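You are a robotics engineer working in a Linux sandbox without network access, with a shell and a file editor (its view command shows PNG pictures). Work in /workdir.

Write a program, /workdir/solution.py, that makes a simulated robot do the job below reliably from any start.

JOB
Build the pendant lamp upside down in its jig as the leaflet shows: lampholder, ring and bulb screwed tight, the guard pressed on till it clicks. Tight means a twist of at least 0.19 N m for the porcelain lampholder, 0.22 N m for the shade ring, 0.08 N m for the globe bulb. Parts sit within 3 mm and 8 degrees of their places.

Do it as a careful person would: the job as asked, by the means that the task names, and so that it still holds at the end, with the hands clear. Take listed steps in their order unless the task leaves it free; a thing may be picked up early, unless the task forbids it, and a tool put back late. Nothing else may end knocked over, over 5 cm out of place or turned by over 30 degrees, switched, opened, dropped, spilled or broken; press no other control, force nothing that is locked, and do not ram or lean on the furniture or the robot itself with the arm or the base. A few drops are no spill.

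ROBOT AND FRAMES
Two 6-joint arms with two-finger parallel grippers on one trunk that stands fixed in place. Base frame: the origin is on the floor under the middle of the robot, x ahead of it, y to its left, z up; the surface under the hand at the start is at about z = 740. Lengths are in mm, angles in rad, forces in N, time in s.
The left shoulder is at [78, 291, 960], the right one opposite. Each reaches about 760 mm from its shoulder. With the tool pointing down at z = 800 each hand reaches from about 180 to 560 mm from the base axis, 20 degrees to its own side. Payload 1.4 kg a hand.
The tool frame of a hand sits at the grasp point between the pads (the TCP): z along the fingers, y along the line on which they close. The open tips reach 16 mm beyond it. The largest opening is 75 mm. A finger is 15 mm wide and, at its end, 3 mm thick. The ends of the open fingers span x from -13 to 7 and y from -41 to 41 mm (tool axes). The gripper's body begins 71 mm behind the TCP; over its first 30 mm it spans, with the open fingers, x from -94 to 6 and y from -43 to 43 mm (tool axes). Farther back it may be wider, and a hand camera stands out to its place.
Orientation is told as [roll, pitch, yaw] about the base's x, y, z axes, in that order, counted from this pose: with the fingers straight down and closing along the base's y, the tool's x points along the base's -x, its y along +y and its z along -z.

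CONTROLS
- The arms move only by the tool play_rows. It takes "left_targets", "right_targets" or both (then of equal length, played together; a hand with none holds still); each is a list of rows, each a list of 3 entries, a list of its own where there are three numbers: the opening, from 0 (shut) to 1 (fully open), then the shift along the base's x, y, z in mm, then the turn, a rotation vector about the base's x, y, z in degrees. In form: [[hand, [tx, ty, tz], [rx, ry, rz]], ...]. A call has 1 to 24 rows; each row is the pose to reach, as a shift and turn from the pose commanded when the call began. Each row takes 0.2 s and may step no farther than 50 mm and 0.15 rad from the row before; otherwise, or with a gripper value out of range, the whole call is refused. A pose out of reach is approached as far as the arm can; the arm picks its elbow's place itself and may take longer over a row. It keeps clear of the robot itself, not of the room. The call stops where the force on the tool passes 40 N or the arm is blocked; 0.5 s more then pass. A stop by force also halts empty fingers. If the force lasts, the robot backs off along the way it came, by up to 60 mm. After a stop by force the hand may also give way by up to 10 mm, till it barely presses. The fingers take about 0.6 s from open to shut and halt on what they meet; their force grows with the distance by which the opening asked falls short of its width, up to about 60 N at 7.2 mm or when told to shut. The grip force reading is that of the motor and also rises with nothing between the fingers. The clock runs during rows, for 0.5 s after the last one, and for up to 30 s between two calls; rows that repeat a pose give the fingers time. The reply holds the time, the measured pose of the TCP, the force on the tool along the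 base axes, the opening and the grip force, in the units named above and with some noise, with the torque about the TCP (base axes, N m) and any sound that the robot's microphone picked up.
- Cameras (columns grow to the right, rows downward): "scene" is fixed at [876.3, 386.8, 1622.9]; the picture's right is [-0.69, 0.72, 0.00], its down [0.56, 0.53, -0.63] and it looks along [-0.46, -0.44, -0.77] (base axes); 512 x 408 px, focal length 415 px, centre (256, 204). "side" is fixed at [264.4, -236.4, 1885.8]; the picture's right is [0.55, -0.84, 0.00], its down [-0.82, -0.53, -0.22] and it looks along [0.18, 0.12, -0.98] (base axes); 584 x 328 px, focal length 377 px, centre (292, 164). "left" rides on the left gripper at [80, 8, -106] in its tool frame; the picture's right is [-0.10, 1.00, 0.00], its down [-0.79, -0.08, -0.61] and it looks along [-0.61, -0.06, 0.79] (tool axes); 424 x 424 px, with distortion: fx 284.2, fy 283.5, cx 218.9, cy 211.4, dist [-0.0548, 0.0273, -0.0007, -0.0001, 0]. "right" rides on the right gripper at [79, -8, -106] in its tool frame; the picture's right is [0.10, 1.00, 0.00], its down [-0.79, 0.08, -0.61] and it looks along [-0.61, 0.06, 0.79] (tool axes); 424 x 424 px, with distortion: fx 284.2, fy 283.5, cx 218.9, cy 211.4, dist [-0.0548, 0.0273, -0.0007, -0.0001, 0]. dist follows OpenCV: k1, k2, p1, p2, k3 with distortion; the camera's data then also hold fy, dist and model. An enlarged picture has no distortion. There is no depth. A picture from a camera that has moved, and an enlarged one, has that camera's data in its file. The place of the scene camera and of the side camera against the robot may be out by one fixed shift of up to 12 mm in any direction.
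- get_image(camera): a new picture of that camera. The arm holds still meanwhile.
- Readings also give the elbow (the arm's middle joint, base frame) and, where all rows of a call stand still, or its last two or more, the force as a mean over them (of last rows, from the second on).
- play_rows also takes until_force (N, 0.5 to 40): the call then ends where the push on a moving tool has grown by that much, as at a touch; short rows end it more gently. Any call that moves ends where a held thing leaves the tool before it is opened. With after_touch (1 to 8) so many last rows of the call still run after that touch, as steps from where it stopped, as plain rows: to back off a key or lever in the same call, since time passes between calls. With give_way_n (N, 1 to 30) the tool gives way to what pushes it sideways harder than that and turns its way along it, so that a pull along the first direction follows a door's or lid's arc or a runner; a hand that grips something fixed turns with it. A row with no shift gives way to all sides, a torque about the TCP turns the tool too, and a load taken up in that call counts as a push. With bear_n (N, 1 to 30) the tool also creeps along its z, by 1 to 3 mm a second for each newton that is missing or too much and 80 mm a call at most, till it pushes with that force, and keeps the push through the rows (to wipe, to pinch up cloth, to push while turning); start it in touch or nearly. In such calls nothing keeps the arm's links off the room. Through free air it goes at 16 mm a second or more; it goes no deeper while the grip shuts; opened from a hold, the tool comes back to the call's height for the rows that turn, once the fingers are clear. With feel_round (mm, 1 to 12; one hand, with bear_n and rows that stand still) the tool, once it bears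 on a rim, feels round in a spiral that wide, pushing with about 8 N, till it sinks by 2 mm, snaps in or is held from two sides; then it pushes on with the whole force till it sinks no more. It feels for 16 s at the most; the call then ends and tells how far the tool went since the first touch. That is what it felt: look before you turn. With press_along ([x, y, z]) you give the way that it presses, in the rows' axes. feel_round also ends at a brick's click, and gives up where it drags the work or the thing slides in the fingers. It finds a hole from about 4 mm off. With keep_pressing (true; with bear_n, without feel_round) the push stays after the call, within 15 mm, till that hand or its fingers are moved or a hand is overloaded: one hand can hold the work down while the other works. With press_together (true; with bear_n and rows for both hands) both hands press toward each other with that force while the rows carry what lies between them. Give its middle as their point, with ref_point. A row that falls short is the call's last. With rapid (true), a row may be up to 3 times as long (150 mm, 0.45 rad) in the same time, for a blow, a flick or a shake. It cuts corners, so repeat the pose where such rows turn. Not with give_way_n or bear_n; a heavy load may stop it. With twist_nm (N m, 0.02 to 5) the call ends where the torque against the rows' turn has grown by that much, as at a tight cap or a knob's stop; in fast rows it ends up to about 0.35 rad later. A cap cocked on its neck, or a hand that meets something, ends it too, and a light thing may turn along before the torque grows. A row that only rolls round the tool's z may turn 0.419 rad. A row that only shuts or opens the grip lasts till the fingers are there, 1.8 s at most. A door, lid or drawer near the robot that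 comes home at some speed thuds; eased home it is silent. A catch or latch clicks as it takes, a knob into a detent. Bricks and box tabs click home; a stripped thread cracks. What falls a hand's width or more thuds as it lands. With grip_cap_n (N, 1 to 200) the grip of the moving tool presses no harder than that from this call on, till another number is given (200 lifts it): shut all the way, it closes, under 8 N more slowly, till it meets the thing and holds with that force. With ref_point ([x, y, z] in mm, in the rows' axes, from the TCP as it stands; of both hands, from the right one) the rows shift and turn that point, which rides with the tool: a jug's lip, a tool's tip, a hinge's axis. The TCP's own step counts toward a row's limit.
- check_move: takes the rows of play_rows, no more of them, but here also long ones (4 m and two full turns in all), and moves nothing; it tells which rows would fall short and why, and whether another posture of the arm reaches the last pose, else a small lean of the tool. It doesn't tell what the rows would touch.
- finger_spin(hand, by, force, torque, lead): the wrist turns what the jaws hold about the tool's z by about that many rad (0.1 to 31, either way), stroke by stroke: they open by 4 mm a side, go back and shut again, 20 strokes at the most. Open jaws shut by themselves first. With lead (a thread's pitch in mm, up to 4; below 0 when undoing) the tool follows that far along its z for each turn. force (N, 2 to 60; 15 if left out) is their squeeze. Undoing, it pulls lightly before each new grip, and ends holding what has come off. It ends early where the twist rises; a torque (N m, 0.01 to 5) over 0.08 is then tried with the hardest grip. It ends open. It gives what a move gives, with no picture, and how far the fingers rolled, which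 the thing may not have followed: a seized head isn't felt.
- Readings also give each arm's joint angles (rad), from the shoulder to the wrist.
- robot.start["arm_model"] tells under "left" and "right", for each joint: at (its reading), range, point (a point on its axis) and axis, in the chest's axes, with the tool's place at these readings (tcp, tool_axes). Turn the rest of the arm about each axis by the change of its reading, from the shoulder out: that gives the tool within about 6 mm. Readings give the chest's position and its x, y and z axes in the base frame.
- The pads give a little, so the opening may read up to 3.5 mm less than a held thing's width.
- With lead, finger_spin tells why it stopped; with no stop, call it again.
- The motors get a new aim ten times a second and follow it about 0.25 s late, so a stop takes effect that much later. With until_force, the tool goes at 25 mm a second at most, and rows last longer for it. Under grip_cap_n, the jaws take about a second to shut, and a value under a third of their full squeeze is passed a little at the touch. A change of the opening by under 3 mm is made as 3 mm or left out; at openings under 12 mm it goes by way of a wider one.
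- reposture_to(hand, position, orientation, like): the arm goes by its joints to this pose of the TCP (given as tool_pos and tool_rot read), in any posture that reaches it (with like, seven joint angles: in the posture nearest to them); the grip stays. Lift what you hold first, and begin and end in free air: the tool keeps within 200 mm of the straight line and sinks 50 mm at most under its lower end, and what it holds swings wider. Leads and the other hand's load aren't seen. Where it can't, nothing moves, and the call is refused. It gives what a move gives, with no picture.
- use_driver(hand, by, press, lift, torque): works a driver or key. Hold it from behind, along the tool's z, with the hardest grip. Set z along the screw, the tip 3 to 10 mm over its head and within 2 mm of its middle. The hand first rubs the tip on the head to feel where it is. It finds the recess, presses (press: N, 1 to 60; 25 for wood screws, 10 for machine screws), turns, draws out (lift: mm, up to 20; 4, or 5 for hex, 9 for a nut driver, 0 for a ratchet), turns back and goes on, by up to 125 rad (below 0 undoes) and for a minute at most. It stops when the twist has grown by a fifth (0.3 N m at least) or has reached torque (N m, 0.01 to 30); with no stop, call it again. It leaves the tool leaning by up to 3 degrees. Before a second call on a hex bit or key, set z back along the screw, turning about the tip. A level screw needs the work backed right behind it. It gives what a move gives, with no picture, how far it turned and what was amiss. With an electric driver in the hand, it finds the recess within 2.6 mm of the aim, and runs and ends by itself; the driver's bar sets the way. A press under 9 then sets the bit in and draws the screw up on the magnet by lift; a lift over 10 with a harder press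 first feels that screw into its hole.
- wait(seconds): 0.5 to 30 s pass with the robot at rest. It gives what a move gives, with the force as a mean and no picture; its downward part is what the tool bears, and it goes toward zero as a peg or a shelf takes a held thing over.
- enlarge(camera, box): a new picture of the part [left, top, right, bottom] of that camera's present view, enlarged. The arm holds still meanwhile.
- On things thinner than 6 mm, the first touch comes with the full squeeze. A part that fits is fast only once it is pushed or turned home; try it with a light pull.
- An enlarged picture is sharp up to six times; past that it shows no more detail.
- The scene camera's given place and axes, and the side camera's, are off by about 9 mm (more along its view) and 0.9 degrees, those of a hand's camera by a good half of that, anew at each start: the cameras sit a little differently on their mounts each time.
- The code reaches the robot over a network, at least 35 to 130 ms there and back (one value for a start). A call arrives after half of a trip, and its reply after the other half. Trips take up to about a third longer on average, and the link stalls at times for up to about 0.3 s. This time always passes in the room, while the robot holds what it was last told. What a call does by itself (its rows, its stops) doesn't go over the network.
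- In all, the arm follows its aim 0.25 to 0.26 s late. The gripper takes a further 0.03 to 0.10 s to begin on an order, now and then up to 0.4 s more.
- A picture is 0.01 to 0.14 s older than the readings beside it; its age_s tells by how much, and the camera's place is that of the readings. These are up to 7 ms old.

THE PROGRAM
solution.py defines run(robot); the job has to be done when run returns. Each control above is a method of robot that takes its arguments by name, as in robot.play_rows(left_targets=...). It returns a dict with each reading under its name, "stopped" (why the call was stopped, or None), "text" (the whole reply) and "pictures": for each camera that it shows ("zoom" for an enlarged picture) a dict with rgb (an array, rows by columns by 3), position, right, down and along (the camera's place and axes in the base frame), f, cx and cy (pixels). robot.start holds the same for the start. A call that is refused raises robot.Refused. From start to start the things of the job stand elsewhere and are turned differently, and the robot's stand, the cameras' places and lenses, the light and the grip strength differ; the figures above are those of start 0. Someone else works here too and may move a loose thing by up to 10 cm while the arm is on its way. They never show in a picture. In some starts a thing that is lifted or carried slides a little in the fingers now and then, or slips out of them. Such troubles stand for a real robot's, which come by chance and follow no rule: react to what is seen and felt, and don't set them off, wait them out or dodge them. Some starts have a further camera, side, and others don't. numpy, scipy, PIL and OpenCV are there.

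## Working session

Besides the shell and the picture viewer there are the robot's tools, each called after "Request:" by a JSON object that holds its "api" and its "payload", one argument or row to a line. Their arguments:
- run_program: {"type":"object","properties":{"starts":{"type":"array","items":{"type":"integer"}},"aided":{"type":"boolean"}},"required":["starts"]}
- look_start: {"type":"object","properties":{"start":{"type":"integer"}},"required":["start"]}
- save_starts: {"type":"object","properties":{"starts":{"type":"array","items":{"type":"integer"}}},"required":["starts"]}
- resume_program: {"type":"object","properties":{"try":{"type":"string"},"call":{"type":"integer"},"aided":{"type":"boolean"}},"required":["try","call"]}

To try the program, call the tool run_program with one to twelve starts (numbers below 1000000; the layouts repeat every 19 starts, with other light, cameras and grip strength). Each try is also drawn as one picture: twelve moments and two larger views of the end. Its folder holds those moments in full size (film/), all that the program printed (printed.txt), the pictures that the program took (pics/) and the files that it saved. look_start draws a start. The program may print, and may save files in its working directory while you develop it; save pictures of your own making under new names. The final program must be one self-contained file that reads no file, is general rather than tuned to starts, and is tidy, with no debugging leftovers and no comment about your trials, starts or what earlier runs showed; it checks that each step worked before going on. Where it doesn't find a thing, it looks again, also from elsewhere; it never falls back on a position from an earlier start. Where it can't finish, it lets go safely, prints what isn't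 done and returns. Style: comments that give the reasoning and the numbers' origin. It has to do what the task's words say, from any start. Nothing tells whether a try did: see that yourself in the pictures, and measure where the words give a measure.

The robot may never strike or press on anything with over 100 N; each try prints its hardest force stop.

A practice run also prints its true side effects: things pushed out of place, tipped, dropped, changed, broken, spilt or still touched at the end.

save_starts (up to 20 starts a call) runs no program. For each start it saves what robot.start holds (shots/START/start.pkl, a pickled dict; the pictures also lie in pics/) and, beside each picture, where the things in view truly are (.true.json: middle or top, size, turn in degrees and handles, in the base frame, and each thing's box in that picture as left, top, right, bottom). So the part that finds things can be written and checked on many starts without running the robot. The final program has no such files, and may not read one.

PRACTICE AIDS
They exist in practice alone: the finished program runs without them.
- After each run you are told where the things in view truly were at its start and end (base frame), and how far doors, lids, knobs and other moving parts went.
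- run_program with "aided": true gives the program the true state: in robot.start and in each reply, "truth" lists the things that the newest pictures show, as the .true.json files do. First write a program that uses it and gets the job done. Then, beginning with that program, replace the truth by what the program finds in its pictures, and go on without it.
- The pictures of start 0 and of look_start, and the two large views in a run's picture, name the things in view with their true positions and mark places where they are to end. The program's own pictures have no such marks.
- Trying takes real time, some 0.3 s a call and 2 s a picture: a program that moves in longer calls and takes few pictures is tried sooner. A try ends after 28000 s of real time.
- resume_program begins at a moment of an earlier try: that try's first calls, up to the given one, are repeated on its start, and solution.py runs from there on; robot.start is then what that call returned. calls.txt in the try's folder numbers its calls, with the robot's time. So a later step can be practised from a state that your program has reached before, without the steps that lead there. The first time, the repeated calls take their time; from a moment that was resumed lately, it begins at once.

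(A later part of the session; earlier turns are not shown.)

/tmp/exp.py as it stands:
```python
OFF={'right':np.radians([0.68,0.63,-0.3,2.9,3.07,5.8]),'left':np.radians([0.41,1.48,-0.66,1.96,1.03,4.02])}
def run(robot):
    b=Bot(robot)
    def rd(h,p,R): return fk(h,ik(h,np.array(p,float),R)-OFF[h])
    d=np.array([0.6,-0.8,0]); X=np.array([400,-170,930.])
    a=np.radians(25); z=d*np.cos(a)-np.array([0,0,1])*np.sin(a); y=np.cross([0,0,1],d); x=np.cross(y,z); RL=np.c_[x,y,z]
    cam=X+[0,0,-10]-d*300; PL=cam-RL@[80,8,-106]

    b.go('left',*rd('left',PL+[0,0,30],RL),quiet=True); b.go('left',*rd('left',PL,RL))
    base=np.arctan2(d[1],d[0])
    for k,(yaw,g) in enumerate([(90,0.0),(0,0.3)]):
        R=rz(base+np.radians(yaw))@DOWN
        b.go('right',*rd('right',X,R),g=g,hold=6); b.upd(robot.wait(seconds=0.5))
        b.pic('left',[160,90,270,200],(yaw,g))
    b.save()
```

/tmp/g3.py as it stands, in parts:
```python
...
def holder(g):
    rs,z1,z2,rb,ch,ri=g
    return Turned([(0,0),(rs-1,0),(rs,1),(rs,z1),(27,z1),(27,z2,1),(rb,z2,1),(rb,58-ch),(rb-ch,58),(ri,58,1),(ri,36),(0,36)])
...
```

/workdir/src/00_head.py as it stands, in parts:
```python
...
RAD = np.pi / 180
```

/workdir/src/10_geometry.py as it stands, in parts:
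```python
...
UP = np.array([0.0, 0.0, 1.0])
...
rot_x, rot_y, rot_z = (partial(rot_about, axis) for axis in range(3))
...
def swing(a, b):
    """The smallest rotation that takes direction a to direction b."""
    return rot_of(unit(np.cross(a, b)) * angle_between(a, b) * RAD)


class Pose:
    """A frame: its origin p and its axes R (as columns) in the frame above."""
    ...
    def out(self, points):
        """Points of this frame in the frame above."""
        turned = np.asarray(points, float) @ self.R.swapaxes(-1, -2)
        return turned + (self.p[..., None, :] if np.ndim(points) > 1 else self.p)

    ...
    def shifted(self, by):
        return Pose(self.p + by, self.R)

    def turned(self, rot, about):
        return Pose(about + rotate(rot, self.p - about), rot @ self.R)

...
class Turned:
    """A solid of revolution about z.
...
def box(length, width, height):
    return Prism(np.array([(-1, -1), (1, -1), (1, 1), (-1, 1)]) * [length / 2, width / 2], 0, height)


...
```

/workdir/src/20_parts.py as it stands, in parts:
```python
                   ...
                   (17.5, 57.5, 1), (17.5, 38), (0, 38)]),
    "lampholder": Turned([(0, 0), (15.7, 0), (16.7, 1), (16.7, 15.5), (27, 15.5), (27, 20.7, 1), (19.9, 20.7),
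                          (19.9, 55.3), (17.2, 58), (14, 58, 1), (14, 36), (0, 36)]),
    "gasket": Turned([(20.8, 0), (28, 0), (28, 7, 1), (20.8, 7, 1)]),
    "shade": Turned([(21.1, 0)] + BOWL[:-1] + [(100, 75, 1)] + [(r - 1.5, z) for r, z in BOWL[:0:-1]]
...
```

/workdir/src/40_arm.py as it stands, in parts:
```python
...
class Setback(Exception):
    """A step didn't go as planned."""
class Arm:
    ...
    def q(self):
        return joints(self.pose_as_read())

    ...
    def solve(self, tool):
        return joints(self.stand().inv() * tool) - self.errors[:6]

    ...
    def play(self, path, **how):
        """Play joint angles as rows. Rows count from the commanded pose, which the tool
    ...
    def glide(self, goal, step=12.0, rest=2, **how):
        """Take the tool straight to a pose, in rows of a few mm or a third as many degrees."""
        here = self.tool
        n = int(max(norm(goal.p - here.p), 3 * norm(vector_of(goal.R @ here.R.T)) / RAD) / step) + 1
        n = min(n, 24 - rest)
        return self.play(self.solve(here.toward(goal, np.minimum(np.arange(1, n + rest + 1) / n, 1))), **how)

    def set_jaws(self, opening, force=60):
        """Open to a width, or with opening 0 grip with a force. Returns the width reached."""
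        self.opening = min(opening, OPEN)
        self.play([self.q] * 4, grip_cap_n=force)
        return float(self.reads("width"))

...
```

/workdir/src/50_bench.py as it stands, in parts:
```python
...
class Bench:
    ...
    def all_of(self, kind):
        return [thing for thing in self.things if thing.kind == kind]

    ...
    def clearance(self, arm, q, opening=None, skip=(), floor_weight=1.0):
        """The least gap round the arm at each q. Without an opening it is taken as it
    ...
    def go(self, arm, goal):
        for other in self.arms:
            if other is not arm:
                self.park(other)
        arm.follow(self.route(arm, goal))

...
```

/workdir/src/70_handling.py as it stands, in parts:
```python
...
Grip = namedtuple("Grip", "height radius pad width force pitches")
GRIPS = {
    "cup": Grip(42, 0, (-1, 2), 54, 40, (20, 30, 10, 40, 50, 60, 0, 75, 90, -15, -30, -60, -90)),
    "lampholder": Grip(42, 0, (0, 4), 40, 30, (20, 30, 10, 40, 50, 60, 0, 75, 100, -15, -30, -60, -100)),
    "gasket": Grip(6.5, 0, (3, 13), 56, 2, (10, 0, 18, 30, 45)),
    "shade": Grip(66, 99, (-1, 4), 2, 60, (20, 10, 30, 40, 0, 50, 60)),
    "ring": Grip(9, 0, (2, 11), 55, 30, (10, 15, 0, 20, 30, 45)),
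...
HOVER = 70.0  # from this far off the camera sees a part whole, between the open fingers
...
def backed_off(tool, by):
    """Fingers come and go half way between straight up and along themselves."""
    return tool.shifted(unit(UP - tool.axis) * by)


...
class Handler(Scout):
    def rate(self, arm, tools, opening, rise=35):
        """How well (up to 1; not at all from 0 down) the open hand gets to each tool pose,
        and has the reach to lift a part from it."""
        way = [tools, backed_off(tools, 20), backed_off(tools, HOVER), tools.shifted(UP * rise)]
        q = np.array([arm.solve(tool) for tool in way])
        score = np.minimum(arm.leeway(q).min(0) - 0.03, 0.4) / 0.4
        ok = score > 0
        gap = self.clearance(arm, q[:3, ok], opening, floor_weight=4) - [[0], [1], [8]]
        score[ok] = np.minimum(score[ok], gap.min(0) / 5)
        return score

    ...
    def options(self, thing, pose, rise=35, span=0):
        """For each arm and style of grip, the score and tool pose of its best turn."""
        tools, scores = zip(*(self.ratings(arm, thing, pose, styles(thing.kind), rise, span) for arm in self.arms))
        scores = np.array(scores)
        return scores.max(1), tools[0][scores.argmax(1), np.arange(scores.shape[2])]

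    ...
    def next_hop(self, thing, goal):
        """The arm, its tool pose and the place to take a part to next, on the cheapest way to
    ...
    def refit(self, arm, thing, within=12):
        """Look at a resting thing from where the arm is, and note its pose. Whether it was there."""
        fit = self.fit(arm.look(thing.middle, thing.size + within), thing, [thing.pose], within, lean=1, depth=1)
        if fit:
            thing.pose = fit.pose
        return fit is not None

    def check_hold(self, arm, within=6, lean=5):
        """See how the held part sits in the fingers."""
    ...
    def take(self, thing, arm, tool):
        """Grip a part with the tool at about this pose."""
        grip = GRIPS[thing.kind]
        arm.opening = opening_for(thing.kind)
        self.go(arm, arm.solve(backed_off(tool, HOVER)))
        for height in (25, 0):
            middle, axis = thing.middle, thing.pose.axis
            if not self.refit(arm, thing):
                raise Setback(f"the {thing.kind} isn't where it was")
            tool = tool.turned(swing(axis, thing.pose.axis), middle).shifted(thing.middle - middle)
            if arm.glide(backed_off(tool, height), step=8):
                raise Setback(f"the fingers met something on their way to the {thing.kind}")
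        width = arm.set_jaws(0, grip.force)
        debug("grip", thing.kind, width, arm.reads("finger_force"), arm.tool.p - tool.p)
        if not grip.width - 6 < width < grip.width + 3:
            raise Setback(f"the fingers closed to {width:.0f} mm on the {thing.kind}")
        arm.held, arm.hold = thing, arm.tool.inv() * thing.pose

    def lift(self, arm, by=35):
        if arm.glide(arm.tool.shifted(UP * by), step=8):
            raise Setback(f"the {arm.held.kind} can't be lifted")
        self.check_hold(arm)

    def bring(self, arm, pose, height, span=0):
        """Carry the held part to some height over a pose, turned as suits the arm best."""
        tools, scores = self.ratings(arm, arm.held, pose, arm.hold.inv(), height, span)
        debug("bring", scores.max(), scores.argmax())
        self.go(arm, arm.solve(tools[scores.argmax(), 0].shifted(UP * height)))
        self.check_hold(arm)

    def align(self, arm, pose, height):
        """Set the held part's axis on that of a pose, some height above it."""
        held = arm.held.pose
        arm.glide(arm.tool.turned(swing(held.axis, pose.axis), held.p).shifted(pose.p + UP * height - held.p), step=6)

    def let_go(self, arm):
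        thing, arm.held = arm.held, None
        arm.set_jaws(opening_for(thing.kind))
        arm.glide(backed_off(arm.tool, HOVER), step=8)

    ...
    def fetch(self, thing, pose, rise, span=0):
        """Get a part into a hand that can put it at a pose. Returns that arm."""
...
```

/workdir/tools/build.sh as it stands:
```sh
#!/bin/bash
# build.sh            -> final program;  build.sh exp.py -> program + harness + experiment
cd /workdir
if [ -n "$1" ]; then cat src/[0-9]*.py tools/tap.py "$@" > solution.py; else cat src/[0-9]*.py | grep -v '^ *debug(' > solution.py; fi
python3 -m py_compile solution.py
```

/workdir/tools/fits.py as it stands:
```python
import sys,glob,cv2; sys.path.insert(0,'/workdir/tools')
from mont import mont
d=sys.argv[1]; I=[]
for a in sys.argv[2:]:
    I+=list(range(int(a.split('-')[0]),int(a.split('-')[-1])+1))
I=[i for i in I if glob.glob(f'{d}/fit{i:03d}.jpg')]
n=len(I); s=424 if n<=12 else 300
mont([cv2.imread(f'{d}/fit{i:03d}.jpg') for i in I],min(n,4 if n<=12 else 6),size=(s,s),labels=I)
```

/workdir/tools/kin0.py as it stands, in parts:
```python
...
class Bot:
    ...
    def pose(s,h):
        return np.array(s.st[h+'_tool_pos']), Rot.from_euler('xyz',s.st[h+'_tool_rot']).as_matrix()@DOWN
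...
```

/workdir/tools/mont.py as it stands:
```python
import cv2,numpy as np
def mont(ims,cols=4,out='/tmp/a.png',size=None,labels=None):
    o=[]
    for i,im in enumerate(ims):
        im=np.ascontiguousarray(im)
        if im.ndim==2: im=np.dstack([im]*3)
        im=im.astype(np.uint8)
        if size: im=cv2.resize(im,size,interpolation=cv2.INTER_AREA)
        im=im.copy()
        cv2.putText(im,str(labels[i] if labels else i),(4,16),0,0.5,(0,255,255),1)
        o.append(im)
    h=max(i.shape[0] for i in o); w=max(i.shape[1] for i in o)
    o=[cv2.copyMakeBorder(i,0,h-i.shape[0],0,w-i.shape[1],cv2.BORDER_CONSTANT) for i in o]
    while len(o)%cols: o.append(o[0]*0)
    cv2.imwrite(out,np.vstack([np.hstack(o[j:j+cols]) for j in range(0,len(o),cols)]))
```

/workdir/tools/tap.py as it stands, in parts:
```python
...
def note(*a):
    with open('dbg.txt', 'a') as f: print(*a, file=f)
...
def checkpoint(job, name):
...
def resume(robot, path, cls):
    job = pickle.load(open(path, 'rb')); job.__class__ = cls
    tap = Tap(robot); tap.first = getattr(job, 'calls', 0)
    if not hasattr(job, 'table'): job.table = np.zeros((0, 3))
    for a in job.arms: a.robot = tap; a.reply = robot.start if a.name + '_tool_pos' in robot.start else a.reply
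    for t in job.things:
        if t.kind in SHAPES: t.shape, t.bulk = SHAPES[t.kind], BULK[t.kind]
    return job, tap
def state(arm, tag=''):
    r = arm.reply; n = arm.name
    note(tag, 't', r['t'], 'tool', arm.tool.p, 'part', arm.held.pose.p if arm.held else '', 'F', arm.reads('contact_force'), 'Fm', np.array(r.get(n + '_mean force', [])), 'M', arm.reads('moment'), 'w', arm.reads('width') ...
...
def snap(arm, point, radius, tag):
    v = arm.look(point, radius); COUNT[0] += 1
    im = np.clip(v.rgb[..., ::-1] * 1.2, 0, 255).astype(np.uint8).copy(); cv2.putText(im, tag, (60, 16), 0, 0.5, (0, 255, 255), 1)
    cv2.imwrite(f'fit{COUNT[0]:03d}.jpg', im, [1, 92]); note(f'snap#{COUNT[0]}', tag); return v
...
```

```bash
cd /workdir && head -22 runs/016_start19/dbg.txt | cut -c1-300; python3 - <<'E'
import pickle
L=pickle.load(open('/workdir/runs/016_start19/log.pkl','rb'))
print(list(L[-1][2].keys())); print(L[-1][2]['text'][-900:])
E
```

```text
style 30 [ 0.84  1.    0.46  1.    1.    1.   -0.61  0.48 -3.83 -1.04 -1.42 -2.21 -3.4 ]
fit#1 right lampholder 0.9 344 [ 505.78 -222.28  811.35] [-0.28 -1.12 57.29]
0 M0 0.00 | -19d 0.09 [0.55 0.1  6.34] ; -39d 0.11 [ 0.52 -0.6   5.94] ; -59d 0.08 [ 0.16 -1.05  6.01] ; -79d 0.09 [-0.26 -1.18  5.8 ] ; -99d 0.10 [-0.42 -1.3   5.84] ; -119d 0.04 [-0.99 -0.92  5.92] ;
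1 M0 -0.01 | -20d 0.06 [-0.98  0.32  5.76] ; -40d 0.06 [-0.6   0.63  5.84] ; -59d 0.10 [-0.06  0.4   5.69] ; -80d 0.06 [0.01 0.14 5.59] ; -99d 0.11 [-0.1  -0.26  5.57] ; -119d 0.08 [-0.16  0.39  5.4 ] ;
2 M0 0.01 | -19d 0.10 [0.1  0.87 5.36] ; -39d 0.07 [0.43 1.01 5.25] ; -59d 0.09 [0.78 0.44 5.39] ; -79d 0.09 [0.94 0.28 5.1 ] ; -99d 0.06 [ 0.79 -1.11  5.23] ; -120d 0.11 [-0.05 -0.28  5.35] ;
fit#2 right lampholder 0.89 345 [ 506.37 -224.26  809.5 ] [-0.41 -1.3  57.28]
3 M0 0.01 | -20d 0.07 [ 0.09 -1.73  4.05] ; -40d 0.06 [-0.26 -1.84  3.83] ; -60d 0.13 [-0.88 -1.66  4.1 ] ; -79d 0.09 [-1.32 -1.05  3.78] ; -99d 0.06 [-1.61 -0.67  3.84] ; -120d 0.08 [-1.88 -0.42  3.68] ;
4 M0 -0.05 | -20d 0.10 [-1.8   0.83  3.93] ; -39d 0.09 [-1.31  0.41  3.64] ; -59d 0.09 [-1.1   0.66  3.48] ; -79d 0.13 [-0.56  0.58  3.28] ; -99d 0.09 [-0.24  0.67  3.5 ] ; -119d 0.07 [-0.15  1.23  3.33] ;
5 M0 -0.02 | -20d 0.05 [0.71 1.05 3.19] ; -40d 0.09 [1.38 1.65 3.28] ; -60d 0.11 [1.54 0.17 2.83] ; -80d 0.10 [ 1.61 -0.09  2.94] ; -100d 0.10 [ 1.45 -0.7   3.05] ; -120d 0.02 [ 0.85 -1.03  3.19] ;
fit#3 right lampholder 0.85 345 [ 506.06 -224.18  807.79] [-0.3  -1.42 57.28]
6 M0 -0.04 | -20d 0.05 [ 0.21 -0.07  2.73] ; -39d 0.08 [ 0.2  -0.52  2.24] ; -59d 0.08 [ 0.16 -1.12  2.27] ; -79d 0.07 [-0.39 -1.82  2.26] ; -99d 0.09 [-1.2  -0.57  2.43] ; -120d 0.07 [-1.29 -1.59  1.87] ;
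7 M0 -0.06 | -20d 0.05 [-1.14 -0.24  2.2 ] ; -39d 0.09 [-0.66  0.78  1.82] ; -60d 0.07 [-0.31  0.66  1.75] ; -80d 0.05 [-0.09  0.81  1.86] ; -100d 0.11 [0.05 0.63 1.88] ; -120d 0.06 [0.11 0.93 1.9 ] ;
8 M0 -0.01 | -20d 0.04 [1.2  1.73 1.76] ; -39d 0.06 [2.13 1.53 1.55] ; -59d 0.12 [ 2.69 -0.16  1.49] ; -79d 0.03 [ 2.68 -0.18  2.09] ; -100d 0.14 [ 2.31 -1.    1.71] ; -118d 0.31 [ 2.03 -3.02  2.02] ;
CHECKPOINT holder_tight after call 270
0 -5.1d [-0.18 -0.16  0.34] [-2.44 -1.98 -0.03] [ 1.77 -3.26  1.85]  None
1 -8.9d [ 0.31 -0.63  0.9 ] [-0.37 -2.05 -0.02] [ 1.32 -3.12  1.92]  None
2 -10.9d [ 0.66 -0.81  1.57] [-6.71 -6.19 -0.22] [-0.33 -3.27  2.2 ]  None
3 -17.0d [ 0.46 -0.53  1.28] [-6.84 -5.27 -0.02] [-1.19 -1.4   2.15]  None
4 -22.9d [ 0.31 -0.33  0.97] [-7.44 -4.21  0.02] [-2.   -0.24  1.83]  None
5 -27.9d [0.1  0.01 0.74] [-5.99 -2.67 -0.06] [-2.04  0.01  1.56]  None
6 -33.3d [ 0.38 -0.5   0.89] [-7.54 -3.35 -0.1 ] [-1.99  1.14  1.64]  None
7 -37.3d [ 0.3  -1.08  1.3 ] [-10.32  -4.63  -0.29] [-1.97 -0.28  1.76]  None
['stopped', 'text', 't', 'left_tool_pos', 'left_tool_rot', 'left_contact_force', 'left_moment', 'left_width', 'left_finger_force', 'left_joint angles', 'left_elbow', 'right_tool_pos', 'right_tool_rot', 'right_contact_force', 'right_moment', 'right_width', 'right_finger_force', 'right_joint angles', 'right_elbow', 'right hand out of reach, approached as far as the arm can', "right joints allow a turn about the tool's z of", 'chest position', 'chest axes', 'pictures']
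left_tool_pos: [209.1, 512.4, 1018.4]
left_tool_rot: [0.004, -0.143, 0.958]
left_contact_force: [0.0, 0.2, -0.7]
left_moment: [-0.01, 0.02, 0.0]
left_width: 75.0
left_finger_force: 0.0
left_joint angles: [-0.956, -0.002, 0.0, 1.66, 1.34, 1.574, 0.002]
left_elbow: [70.9, 316.1, 1224.1]
right_tool_pos: [510.8, -218.3, 855.1]
right_tool_rot: [0.002, -0.475, -1.654]
right_contact_force: [-12.5, -2.5, 0.4]
right_moment: [0.3, -0.92, 1.39]
right_width: 39.2
right_finger_force: 60.1
right_joint angles: [0.255, 0.918, 0.0, 0.988, 1.401, 2.016, 1.948]
right_elbow: [282.0, -242.1, 1120.1]
right hand out of reach, approached as far as the arm can: row 2 (row 2: joint 6 at its end (1 is at the shoulder); short by 1.0 mm and 0.052 rad)
right joints allow a turn about the tool's z of: [0.0, -0.524]
chest position: [0.1, 0.0, 960.1]
chest axes: [[1.0, 0.0, 0.0001], [0.0, 1.0, 0.0], [-0.0001, 0.0, 1.0]]
```

```bash
cd /workdir
cat > exp/e5.py <<'E'
@guarded
def run(robot, box):
    job, tap = resume(robot, '/workdir/runs/016_start19/state_holder_tight.pkl', Handler); box.append(tap)
    np.set_printoptions(precision=1)
    arm = job.builder; holder = job.all_of('lampholder')[0]; cup = job.all_of('cup')[0]
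    arm.held = holder
    arm.play(arm.solve(arm.tool.turned(rot_z(-np.arange(1, 11) * 2 * RAD), holder.pose.p)), twist_nm=0.35); state(arm, 'twist')
    job.let_go(arm); holder.pose = Pose([505.8, -222.8, 806]); job.refit(arm, holder)
    checkpoint(job, 'holder_done')
    gasket = job.all_of('gasket')[0]
    seat = Pose(holder.pose.p + UP * 21)
    goal = job.options(gasket, seat.shifted(UP * 25), 35)[0]; note(goal)
    arm, tool, place = job.next_hop(gasket, goal)
    GRIPS['gasket'] = GRIPS['gasket']._replace(force=1)
    job.take(gasket, arm, tool); state(arm, 'gripped'); snap(arm, gasket.middle, 40, '1N')
    job.lift(arm); state(arm, 'lifted')
    for f in (2, 3, 5, 8, 15):
        arm.set_jaws(0, f); state(arm, f'{f}N'); snap(arm, gasket.middle, 40, f'{f}N')
E
tools/build.sh exp/e5.py
```

```text
(no output)
```

Request:
{"api": "resume_program", "payload": {
  "try": "016_start19",
  "call": 270
}}

```text
start 19: the program ran to its end; ended at 595 s after 10 calls; force stops 0; side effects: lamp gasket is still touched; picture: runs/017_start19/film.png
truly, at the start (base frame, mm): socket cup middle [639.0, -94.0, 770.0], turned 78.0 degrees; shade gasket middle [409.0, -232.0, 744.0], turned 119.0 degrees; dome shade middle [618.0, 181.0, 777.0], turned 174.0 degrees; shade gasket middle [363.0, -524.0, 744.0], turned -69.0 degrees; porcelain lampholder middle [445.0, 287.0, 769.0], turned 33.0 degrees; shade ring middle [354.0, -641.0, 747.0], turned -98.0 degrees; globe bulb middle [464.0, -32.0, 759.0], turned 37.0 degrees; wire guard middle [533.0, -555.0, 771.0], turned -175.0 degrees; parts block middle [355.0, 30.0, 755.0], turned -90.0 degrees
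truly, at the end (base frame, mm): socket cup middle [510.0, -220.0, 792.0], turned 25.0 degrees; shade gasket middle [413.0, -231.0, 744.0], turned 107.0 degrees; dome shade middle [618.0, 181.0, 777.0], turned 174.0 degrees; shade gasket middle [363.0, -524.0, 744.0], turned -69.0 degrees; porcelain lampholder middle [510.0, -220.0, 835.0], turned 21.0 degrees; shade ring middle [354.0, -641.0, 747.0], turned -98.0 degrees; globe bulb middle [464.0, -32.0, 759.0], turned 37.0 degrees; wire guard middle [533.0, -555.0, 771.0], turned -175.0 degrees; parts block middle [355.0, 30.0, 755.0], turned -90.0 degrees; lamp leaflet middle [831.0, -209.0, 873.0], turned -94.0 degrees; oak floor sample middle [350.0, 820.0, 748.0], turned -98.0 degrees
EXC
```

```bash
cd /workdir && cat runs/017_start19/dbg.txt | cut -c1-250; python3 tools/fits.py runs/017_start19 1-12
```

```text
twist t 579.0 tool [ 505.  -223.1  852.4] part [ 507.2 -226.3  806.7] F [4.1 1.7 1.2] Fm [] M [ 0.1 -0.   0.1] w 38.6 60.0 stop in row 7 (right hand): the torque grew by the amount asked; th 
fit#1 right lampholder 0.84 295 [ 504.9 -220.9  807.9] [-0.8  1.  57.3]
CHECKPOINT holder_done after call 274
[[-0.6 -0.6 -0.6 -0.6 -0.6]
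 [ 0.5  0.2  1.   1.   1. ]]
hop gasket right 18 1.25 None
fit#2 right gasket 0.94 441 [ 404.6 -235.   740.1] [-0.5  0.2 57.3]
fit#3 right gasket 0.94 428 [ 404.5 -234.4  740. ] [-0.6  0.2 57.3]
grip gasket 47.3 0.5 [-0.5 -0.2 -0.8]
Traceback (most recent call last):
  File "solution.py", line 1332, in run
    try: f(robot, box)
         ~^^^^^^^^^^^^
  File "solution.py", line 1350, in run
    job.take(gasket, arm, tool); state(arm, 'gripped'); snap(arm, gasket.middle, 40, '1N')
    ~~~~~~~~^^^^^^^^^^^^^^^^^^^
  File "solution.py", line 1218, in take
    raise Setback(f"the fingers closed to {width:.0f} mm on the {thing.kind}")
<run_path>.Setback: the fingers closed to 47 mm on the gasket
```

View /tmp/a.png

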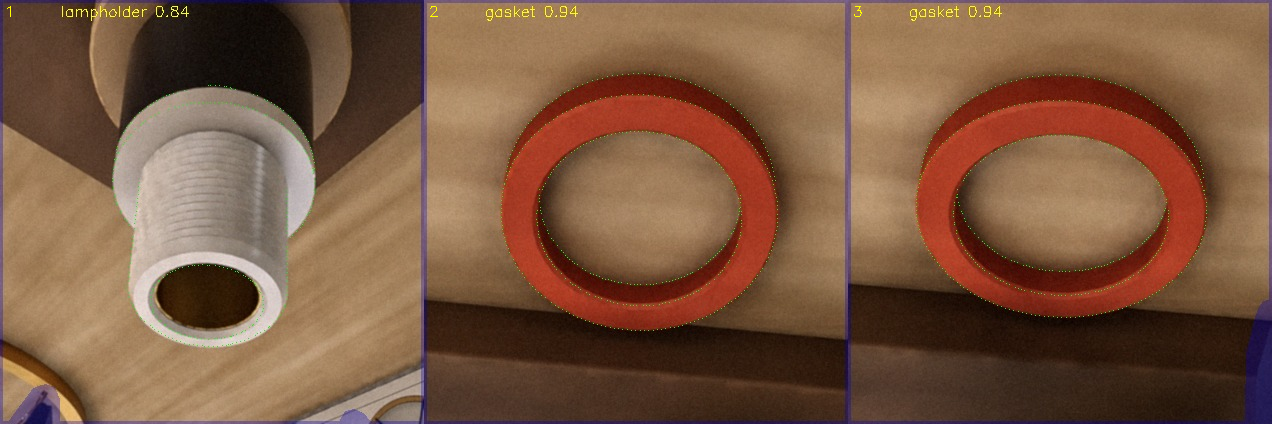

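```bash
cd /workdir && cat > exp/e5.py <<'E'
@guarded
def run(robot, box):
    job, tap = resume(robot, '/workdir/runs/017_start19/state_holder_done.pkl', Handler); box.append(tap)
    np.set_printoptions(precision=1)
    arm = job.builder; holder = job.all_of('lampholder')[0]; cup = job.all_of('cup')[0]
    gasket = job.all_of('gasket')[1]
    seat = Pose(holder.pose.p + UP * 21)
    goal = job.options(gasket, seat.shifted(UP * 25), 35)[0]; note(goal)
    arm, tool, place = job.next_hop(gasket, goal)
    arm.opening = 70
    job.go(arm, arm.solve(backed_off(tool, HOVER)))
    p = gasket.middle; job.refit(arm, gasket); tool = tool.shifted(gasket.middle - p)
    for h in (25, 10, 0): arm.glide(backed_off(tool, h))
    for w in (60, 56, 53, 50, 47):
        arm.set_jaws(w, 10); state(arm, f'w{w}')
        if w < 57:
            arm.glide(tool.shifted(UP * 15)); snap(arm, gasket.middle + UP * 10, 45, f'w{w}'); arm.glide(tool)
    for f in (1, 3, 8):
        arm.set_jaws(0, f); state(arm, f'f{f}'); arm.glide(tool.shifted(UP * 15)); snap(arm, gasket.middle + UP * 10, 45, f'f{f}'); arm.glide(tool)
E
tools/build.sh exp/e5.py
```

```text
(no output)
```

Request:
{"api": "resume_program", "payload": {
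  "try": "017_start19",
  "call": 274
}}

```text
start 19: the program ran to its end; ended at 627 s after 34 calls; force stops 0; side effects: none; picture: runs/018_start19/film.png
truly, at the start (base frame, mm): socket cup middle [639.0, -94.0, 770.0], turned 78.0 degrees; shade gasket middle [409.0, -232.0, 744.0], turned 119.0 degrees; dome shade middle [618.0, 181.0, 777.0], turned 174.0 degrees; shade gasket middle [363.0, -524.0, 744.0], turned -69.0 degrees; porcelain lampholder middle [445.0, 287.0, 769.0], turned 33.0 degrees; shade ring middle [354.0, -641.0, 747.0], turned -98.0 degrees; globe bulb middle [464.0, -32.0, 759.0], turned 37.0 degrees; wire guard middle [533.0, -555.0, 771.0], turned -175.0 degrees; parts block middle [355.0, 30.0, 755.0], turned -90.0 degrees
truly, at the end (base frame, mm): socket cup middle [510.0, -220.0, 792.0], turned 25.0 degrees; shade gasket middle [409.0, -232.0, 744.0], turned 119.0 degrees; dome shade middle [618.0, 181.0, 777.0], turned 174.0 degrees; shade gasket middle [363.0, -520.0, 744.0], turned -69.0 degrees; porcelain lampholder middle [510.0, -220.0, 835.0], turned 21.0 degrees; shade ring middle [354.0, -641.0, 747.0], turned -98.0 degrees; globe bulb middle [464.0, -32.0, 759.0], turned 37.0 degrees; wire guard middle [533.0, -555.0, 771.0], turned -175.0 degrees; oak floor sample middle [350.0, 820.0, 748.0], turned -98.0 degrees
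```

```bash
cd /workdir && cat runs/018_start19/dbg.txt | cut -c1-250; python3 tools/fits.py runs/018_start19 1-12
```

```text
[[-0.6 -0.6 -0.6 -0.6 -0.6]
 [ 0.5  0.2  1.   1.   1. ]]
hop gasket right 18 1.25 None
fit#1 right gasket 0.96 449 [ 356.7 -526.9  741. ] [-0.3  0.2 57.3]
w60 t 593.8 tool [ 354.9 -526.5  759.9] part  F [-0.7 -0.6 -0.2] Fm [-0.7  0.1  0.8] M [ 0.  0. -0.] w 61.6 0.0 stop None 
w56 t 595.2 tool [ 354.9 -526.8  759.7] part  F [0.4 0.  0.7] Fm [-0.6  0.2  0.2] M [0. 0. 0.] w 55.4 0.1 stop None 
snap#2 w56
w53 t 599.4 tool [ 356.2 -527.1  762.8] part  F [-1.   0.5  1.8] Fm [-0.9  0.   1.9] M [ 0.1  0.  -0. ] w 51.5 0.1 stop None 
snap#3 w53
w50 t 603.7 tool [ 355.  -526.6  762.9] part  F [-1.4  2.   2.6] Fm [-0.8  1.4  2.8] M [-0.1  0.1 -0. ] w 51.5 0.1 stop None 
snap#4 w50
w47 t 608.2 tool [ 355.4 -528.3  762.7] part  F [-2.3  1.9  2.4] Fm [-2.3  2.2  2.7] M [-0.   0.  -0.1] w 48.4 0.1 stop None 
snap#5 w47
f1 t 615.1 tool [ 356.3 -527.5  761.5] part  F [-1.5  1.7  1.6] Fm [-0.7  0.4  0.8] M [ 0. -0.  0.] w 0.0 46.4 stop None 
snap#6 f1
f3 t 619.4 tool [ 355.3 -526.4  762. ] part  F [-1.8  0.9  1.2] Fm [-1.8  1.3  0.8] M [0. 0. 0.] w 0.0 45.9 stop None 
snap#7 f3
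f8 t 623.6 tool [ 355.1 -528.3  762.3] part  F [-1.   2.   1.2] Fm [-1.5  2.1  0.8] M [-0.  0.  0.] w 0.0 46.1 stop None 
snap#8 f8
```

View /tmp/a.png

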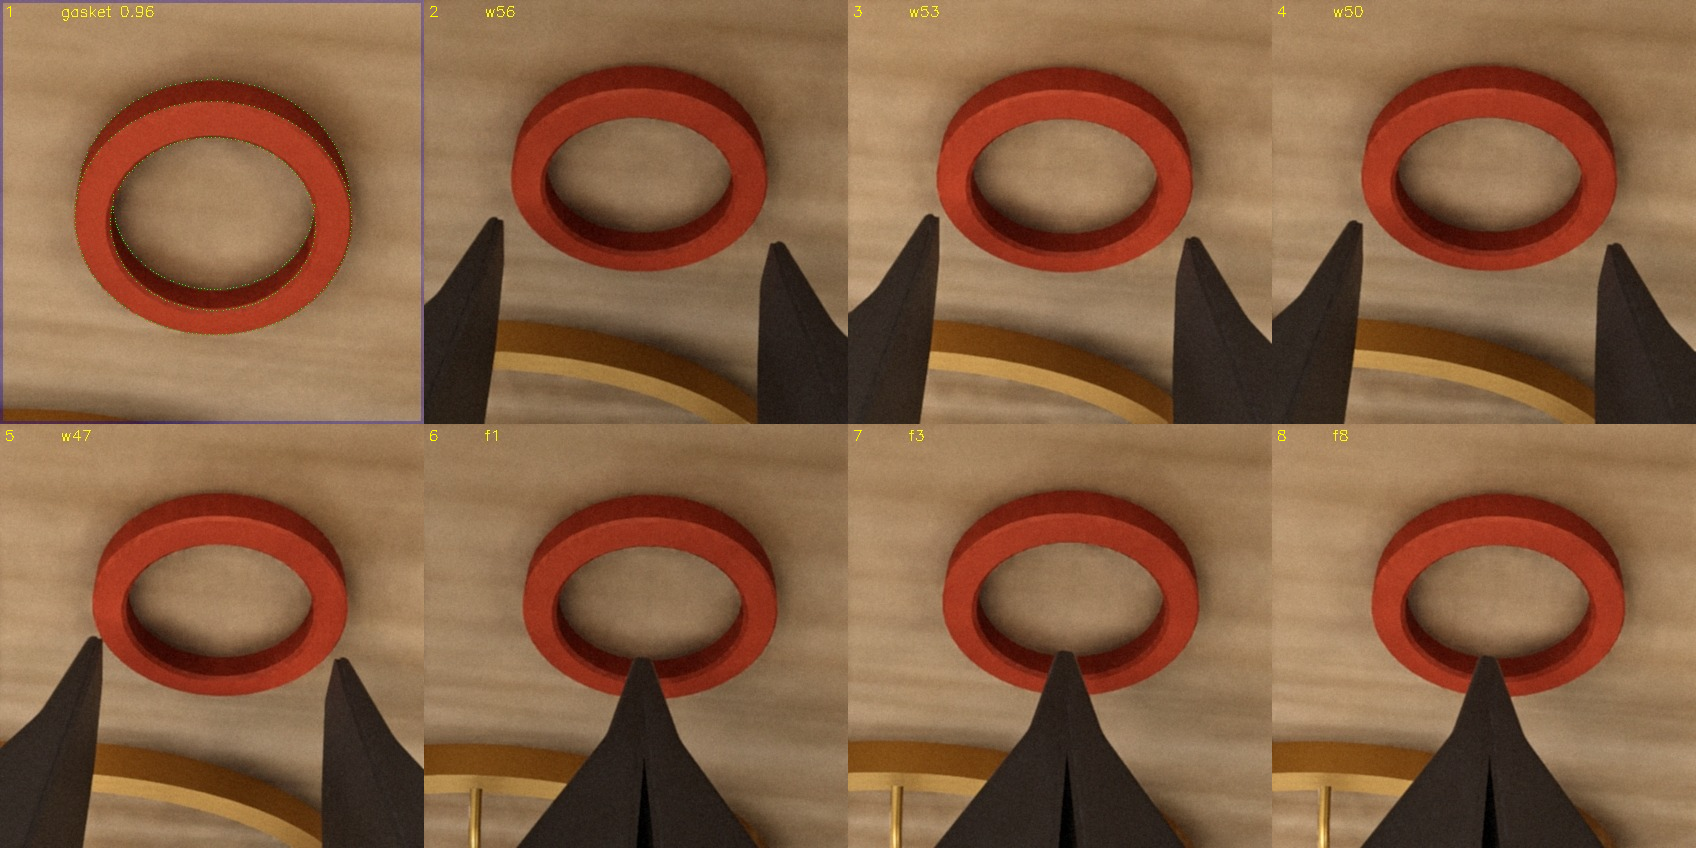

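```bash
cd /workdir && cat > exp/e5.py <<'E'
@guarded
def run(robot, box):
    job, tap = resume(robot, '/workdir/runs/017_start19/state_holder_done.pkl', Handler); box.append(tap)
    np.set_printoptions(precision=1)
    arm = job.builder; holder = job.all_of('lampholder')[0]; cup = job.all_of('cup')[0]
    gasket = job.all_of('gasket')[1]
    seat = Pose(holder.pose.p + UP * 21)
    goal = job.options(gasket, seat.shifted(UP * 25), 35)[0]; note(goal)
    arm, tool, place = job.next_hop(gasket, goal)
    arm.opening = 70
    job.go(arm, arm.solve(backed_off(tool, HOVER)))
    import sys
    for w, f, side in ((53, 10, 0), (50, 10, 0), (0, 2, 0), (0, 5, 0), (0, 10, 24.4), (0, 30, 24.4)):
        arm.set_jaws(22 if side else 70)
        p = gasket.middle; job.refit(arm, gasket); tool = tool.shifted(gasket.middle - p); t = tool * Pose([0, side, 0])
        for h in (25, 10, 0): arm.glide(backed_off(t, h))
        arm.set_jaws(w, f); state(arm, f'w{w} f{f}')
        arm.glide(t.shifted(UP * 15)); snap(arm, gasket.middle + UP * 12, 45, f'w{w} f{f}'); state(arm, 'up'); arm.glide(t)
        arm.set_jaws(22 if side else 70); arm.glide(backed_off(tool, 40))
E
tools/build.sh exp/e5.py
```

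```text
(no output)
```

Request:
{"api": "resume_program", "payload": {
  "try": "017_start19",
  "call": 274
}}

```text
start 19: the program ran to its end; ended at 677 s after 67 calls; force stops 0; side effects: none; picture: runs/019_start19/film.png
truly, at the start (base frame, mm): socket cup middle [639.0, -94.0, 770.0], turned 78.0 degrees; shade gasket middle [409.0, -232.0, 744.0], turned 119.0 degrees; dome shade middle [618.0, 181.0, 777.0], turned 174.0 degrees; shade gasket middle [363.0, -524.0, 744.0], turned -69.0 degrees; porcelain lampholder middle [445.0, 287.0, 769.0], turned 33.0 degrees; shade ring middle [354.0, -641.0, 747.0], turned -98.0 degrees; globe bulb middle [464.0, -32.0, 759.0], turned 37.0 degrees; wire guard middle [533.0, -555.0, 771.0], turned -175.0 degrees; parts block middle [355.0, 30.0, 755.0], turned -90.0 degrees
truly, at the end (base frame, mm): socket cup middle [510.0, -220.0, 792.0], turned 25.0 degrees; shade gasket middle [409.0, -232.0, 744.0], turned 119.0 degrees; dome shade middle [618.0, 181.0, 777.0], turned 174.0 degrees; shade gasket middle [365.0, -523.0, 744.0], turned -75.0 degrees; porcelain lampholder middle [510.0, -220.0, 835.0], turned 21.0 degrees; shade ring middle [354.0, -641.0, 747.0], turned -98.0 degrees; globe bulb middle [464.0, -32.0, 759.0], turned 37.0 degrees; wire guard middle [533.0, -555.0, 771.0], turned -175.0 degrees; oak floor sample middle [350.0, 820.0, 748.0], turned -98.0 degrees
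```

```bash
cd /workdir && cat runs/019_start19/dbg.txt | cut -c1-250; python3 tools/fits.py runs/019_start19 2 4 6 8 10 12
```

```text
[[-0.6 -0.6 -0.6 -0.6 -0.6]
 [ 0.5  0.2  1.   1.   1. ]]
hop gasket right 18 1.25 None
fit#1 right gasket 0.95 454 [ 357.  -526.8  740.8] [-0.3  0.2 57.3]
w53 f10 t 595.5 tool [ 356.5 -527.1  761.1] part  F [ 0.8 -1.   1.4] Fm [-0.  -0.1  0.5] M [0. 0. 0.] w 52.4 0.1 stop None 
snap#2 w53 f10
up t 596.9 tool [ 355.1 -526.   774.1] part  F [-0.3  0.7 -2.4] Fm [ 0.5  0.2 -2.6] M [-0.1 -0.  -0. ] w 52.4 0.1 stop None 
fit#3 right gasket 0.93 447 [ 358.1 -527.1  741.3] [-0.3  0.3 57.3]
w50 f10 t 610.3 tool [ 357.  -527.   760.5] part  F [-0.4 -0.3  0.2] Fm [-0.6  0.1  0.2] M [-0. -0.  0.] w 48.7 0.2 stop None 
snap#4 w50 f10
up t 611.7 tool [ 356.3 -527.   774.5] part  F [ 0.3  0.2 -2. ] Fm [ 0.8 -0.5 -2.7] M [-0.  0.  0.] w 48.7 0.0 stop None 
fit#5 right gasket 0.91 445 [ 357.8 -527.2  741.5] [-0.3  0.3 57.3]
w0 f2 t 625.6 tool [ 356.7 -526.8  760. ] part  F [-0.3  0.7  0.5] Fm [-0.5  0.3  0.4] M [ 0. -0.  0.] w 40.3 2.2 stop None 
snap#6 w0 f2
up t 627.0 tool [ 356.  -526.5  775. ] part  F [-0.1  0.2 -2.3] Fm [ 0.6 -0.2 -2.7] M [-0.1 -0.  -0. ] w 40.3 1.8 stop None 
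fit#7 right gasket 0.94 441 [ 359.2 -527.   741.4] [-0.3  0.3 57.3]
w0 f5 t 641.2 tool [ 358.3 -527.7  761.2] part  F [0.6 0.1 0.2] Fm [ 0.1 -0.1  0.5] M [ 0.  0. -0.] w 32.5 5.6 stop None 
snap#8 w0 f5
up t 642.6 tool [ 357.9 -526.7  775.6] part  F [ 1.5 -1.3 -2. ] Fm [ 1.8 -1.5 -2.4] M [-0.  0.  0.] w 32.5 6.2 stop None 
fit#9 right gasket 0.93 449 [ 358.2 -527.1  741.4] [-0.3  0.3 57.3]
w0 f10 t 656.1 tool [ 356.2 -502.7  760.6] part  F [0.5 0.1 0.6] Fm [ 0.1 -0.1 -0. ] M [ 0. -0.  0.] w 5.6 12.5 stop None 
snap#10 w0 f10
up t 657.5 tool [ 357.1 -502.9  775.4] part  F [-0.7 -0.4 -0.5] Fm [ 0.5 -0.3 -1.9] M [ 0. -0.  0.] w 5.6 12.9 stop None 
fit#11 right gasket 0.92 435 [ 357.8 -526.1  741.6] [-0.2  0.3 57.3]
w0 f30 t 670.5 tool [ 358.  -502.5  762.4] part  F [ 1.9 -1.5  2.3] Fm [ 1.1 -0.8  1.6] M [ 0.   0.1 -0.1] w 0.0 45.8 stop None 
snap#12 w0 f30
up t 671.9 tool [ 354.9 -501.2  774.7] part  F [ 0.5 -0.5 -1.8] Fm [ 1.1 -1.  -2.2] M [ 0. -0. -0.] w 0.0 46.3 stop None 
```

View /tmp/a.png

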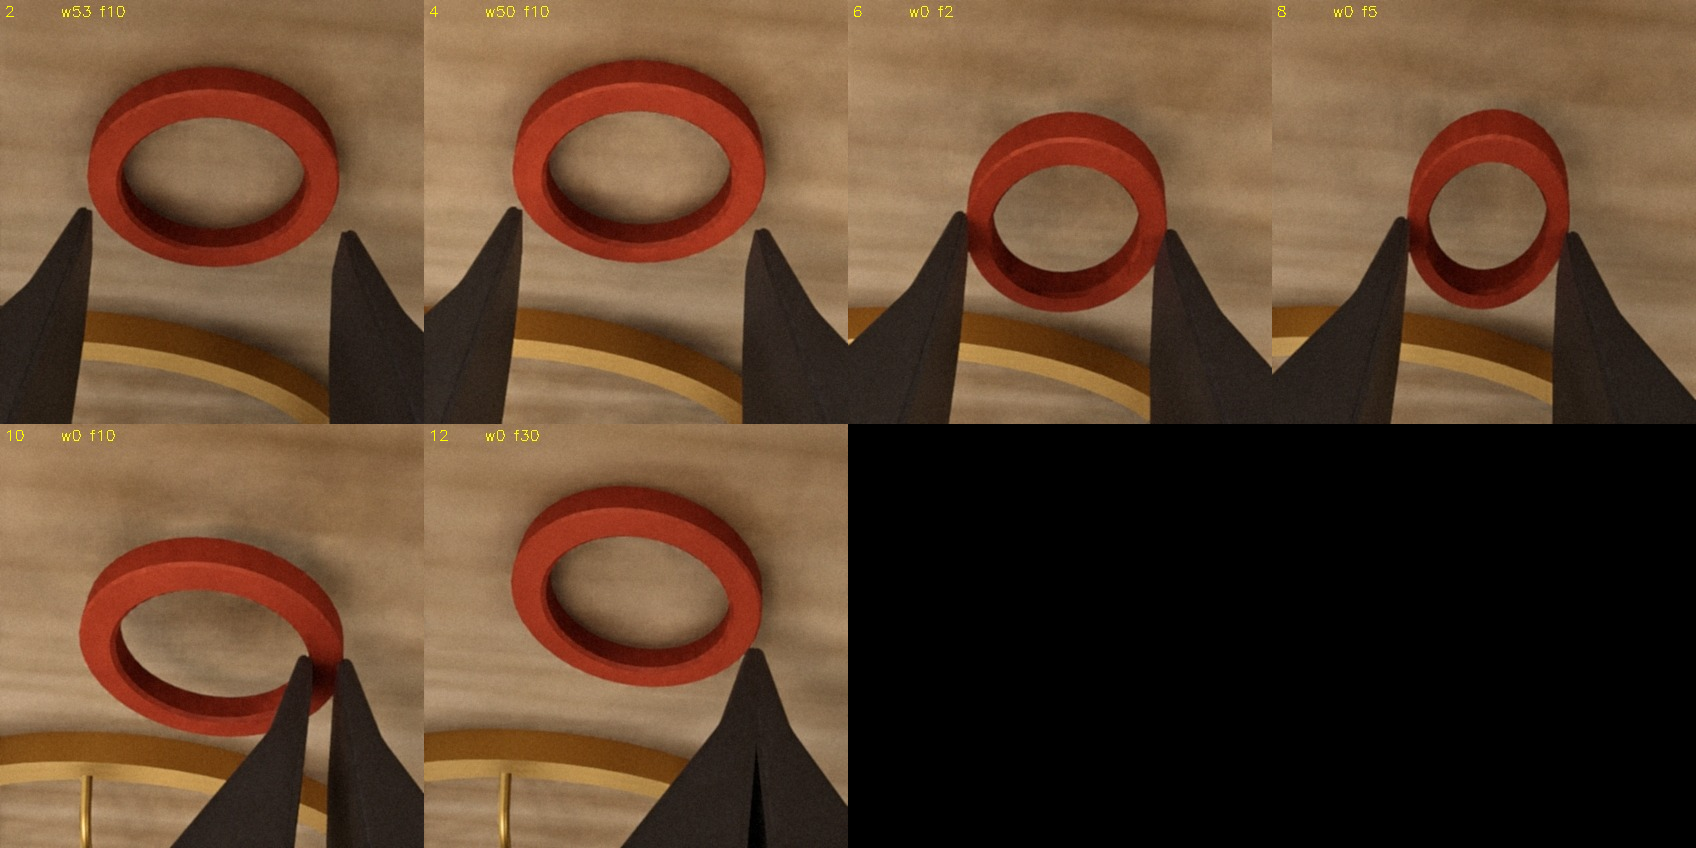

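```bash
cd /workdir
python3 - <<'E'
p='/workdir/src/70_handling.py'; s=open(p).read()
s=s.replace('"gasket": Grip(6.5, 0, (3, 13), 56, 2, (10, 0, 18, 30, 45)),','"gasket": Grip(5, 24.4, (3, 13), 7, 10, (10, 0, 18, 30, 45)),')
s=s.replace("gap = self.clearance(arm, q[:3, ok], opening, floor_weight=4) - [[0], [1], [8]]","gap = self.clearance(arm, q[:3, ok], opening, floor_weight=10) - [[0], [1], [8]]")
s=s.replace('''        for height in (25, 0):
            middle, axis = thing.middle, thing.pose.axis
            if not self.refit(arm, thing):
                raise Setback(f"the {thing.kind} isn't where it was")
            tool = tool.turned(swing(axis, thing.pose.axis), middle).shifted(thing.middle - middle)
            if arm.glide(backed_off(tool, height), step=8):
                raise Setback(f"the fingers met something on their way to the {thing.kind}")
''','''        for heights in ((30,), (18, 8, 0)):
            middle, axis = thing.middle, thing.pose.axis
            if not self.refit(arm, thing):
                raise Setback(f"the {thing.kind} isn't where it was")
            tool = tool.turned(swing(axis, thing.pose.axis), middle).shifted(thing.middle - middle)
            if any(arm.glide(backed_off(tool, height), step=8) for height in heights):
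                raise Setback(f"the fingers met something on their way to the {thing.kind}")
''')
s=s.replace("if not grip.width - 6 < width < grip.width + 3:","if not max(grip.width - 5, 0.3) < width < grip.width + 3:")
open(p,'w').write(s)
p='/workdir/src/20_parts.py'; s=open(p).read()
s=s.replace('''(16.7, 15.5), (27, 15.5), (27, 20.7, 1), (19.9, 20.7),''','''(16.7, 16), (27, 16), (27, 21, 1), (19.9, 21),''')
s=s.replace('''Turned([(20.8, 0), (28, 0), (28, 7, 1), (20.8, 7, 1)])''','''Turned([(20.8, 0), (28, 0), (28, 7.6, 1), (20.8, 7.6, 1)])''')
open(p,'w').write(s)
E
cat > exp/e6.py <<'E'
@guarded
def run(robot, box):
    job, tap = resume(robot, '/workdir/runs/017_start19/state_holder_done.pkl', Handler); box.append(tap)
    np.set_printoptions(precision=1)
    arm = job.builder; holder = job.all_of('lampholder')[0]; cup = job.all_of('cup')[0]
    gasket = job.all_of('gasket')[0]
    top = Pose(holder.pose.p + UP * 58)
    arm = job.fetch(gasket, top.shifted(UP * 2), 35)
    job.bring(arm, top, 35)
    job.refit(arm, holder); top = Pose(holder.pose.out(UP * 58))
    for h in (22, 14, 7, 0):
        job.align(arm, top, h); state(arm, f'h{h}')
        if h == 14: job.check_hold(arm)
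    snap(arm, top.p, 45, 'down')
    job.let_go(arm)
    snap(arm, top.p - UP * 20, 55, 'free')
    gasket.pose = Pose(holder.pose.p + UP * 21); job.refit(arm, gasket)
    checkpoint(job, 'gasket_done')
    shade = job.all_of('shade')[0]
    seat = Pose(holder.pose.p + UP * 29)
    note(job.options(shade, seat, 50)[0])
    arm = job.fetch(shade, seat, 50); state(arm, 'shade')
    job.bring(arm, seat, 50); state(arm, 'shade')
    checkpoint(job, 'shade_above')
E
tools/build.sh exp/e6.py
```

```text
(no output)
```

Request:
{"api": "resume_program", "payload": {
  "try": "017_start19",
  "call": 274
}}

```text
start 19: the program ran to its end; ended at 589 s after 4 calls; force stops 0; side effects: none; picture: runs/020_start19/film.png
truly, at the start (base frame, mm): socket cup middle [639.0, -94.0, 770.0], turned 78.0 degrees; shade gasket middle [409.0, -232.0, 744.0], turned 119.0 degrees; dome shade middle [618.0, 181.0, 777.0], turned 174.0 degrees; shade gasket middle [363.0, -524.0, 744.0], turned -69.0 degrees; porcelain lampholder middle [445.0, 287.0, 769.0], turned 33.0 degrees; shade ring middle [354.0, -641.0, 747.0], turned -98.0 degrees; globe bulb middle [464.0, -32.0, 759.0], turned 37.0 degrees; wire guard middle [533.0, -555.0, 771.0], turned -175.0 degrees; parts block middle [355.0, 30.0, 755.0], turned -90.0 degrees
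truly, at the end (base frame, mm): socket cup middle [510.0, -220.0, 792.0], turned 25.0 degrees; shade gasket middle [409.0, -232.0, 744.0], turned 119.0 degrees; dome shade middle [618.0, 181.0, 777.0], turned 174.0 degrees; shade gasket middle [363.0, -524.0, 744.0], turned -69.0 degrees; porcelain lampholder middle [510.0, -220.0, 835.0], turned 21.0 degrees; shade ring middle [354.0, -641.0, 747.0], turned -98.0 degrees; globe bulb middle [464.0, -32.0, 759.0], turned 37.0 degrees; wire guard middle [533.0, -555.0, 771.0], turned -175.0 degrees; parts block middle [355.0, 30.0, 755.0], turned -90.0 degrees; oak floor sample middle [350.0, 820.0, 748.0], turned -98.0 degrees; lamp leaflet middle [831.0, -209.0, 873.0], turned -94.0 degrees
EXC
```

```bash
cd /workdir && cat runs/020_start19/dbg.txt | cut -c1-200; python3 tools/fits.py runs/020_start19 3-14
```

```text
hop gasket right 18 1.2222222222222223 None
fit#1 right gasket 0.74 454 [ 404.3 -234.4  738.8] [-0.   0.7 57.3]
fit#2 right gasket 0.71 420 [ 404.7 -235.8  738.6] [-0.2  0.8 57.3]
Traceback (most recent call last):
  File "solution.py", line 1332, in run
    try: f(robot, box)
         ~^^^^^^^^^^^^
  File "solution.py", line 1343, in run
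    arm = job.fetch(gasket, top.shifted(UP * 2), 35)
  File "solution.py", line 1255, in fetch
    self.take(thing, arm, tool)
    ~~~~~~~~~^^^^^^^^^^^^^^^^^^
  File "solution.py", line 1211, in take
    raise Setback(f"the {thing.kind} isn't where it was")
<run_path>.Setback: the gasket isn't where it was
Traceback (most recent call last):
  File "/workdir/tools/fits.py", line 8, in <module>
    mont([cv2.imread(f'{d}/fit{i:03d}.jpg') for i in I],min(n,4 if n<=12 else 6),size=(s,s),labels=I)
    ~~~~^^^^^^^^^^^^^^^^^^^^^^^^^^^^^^^^^^^^^^^^^^^^^^^^^^^^^^^^^^^^^^^^^^^^^^^^^^^^^^^^^^^^^^^^^^^^^
  File "/workdir/tools/mont.py", line 12, in mont
    h=max(i.shape[0] for i in o); w=max(i.shape[1] for i in o)
ValueError: max() iterable argument is empty
```

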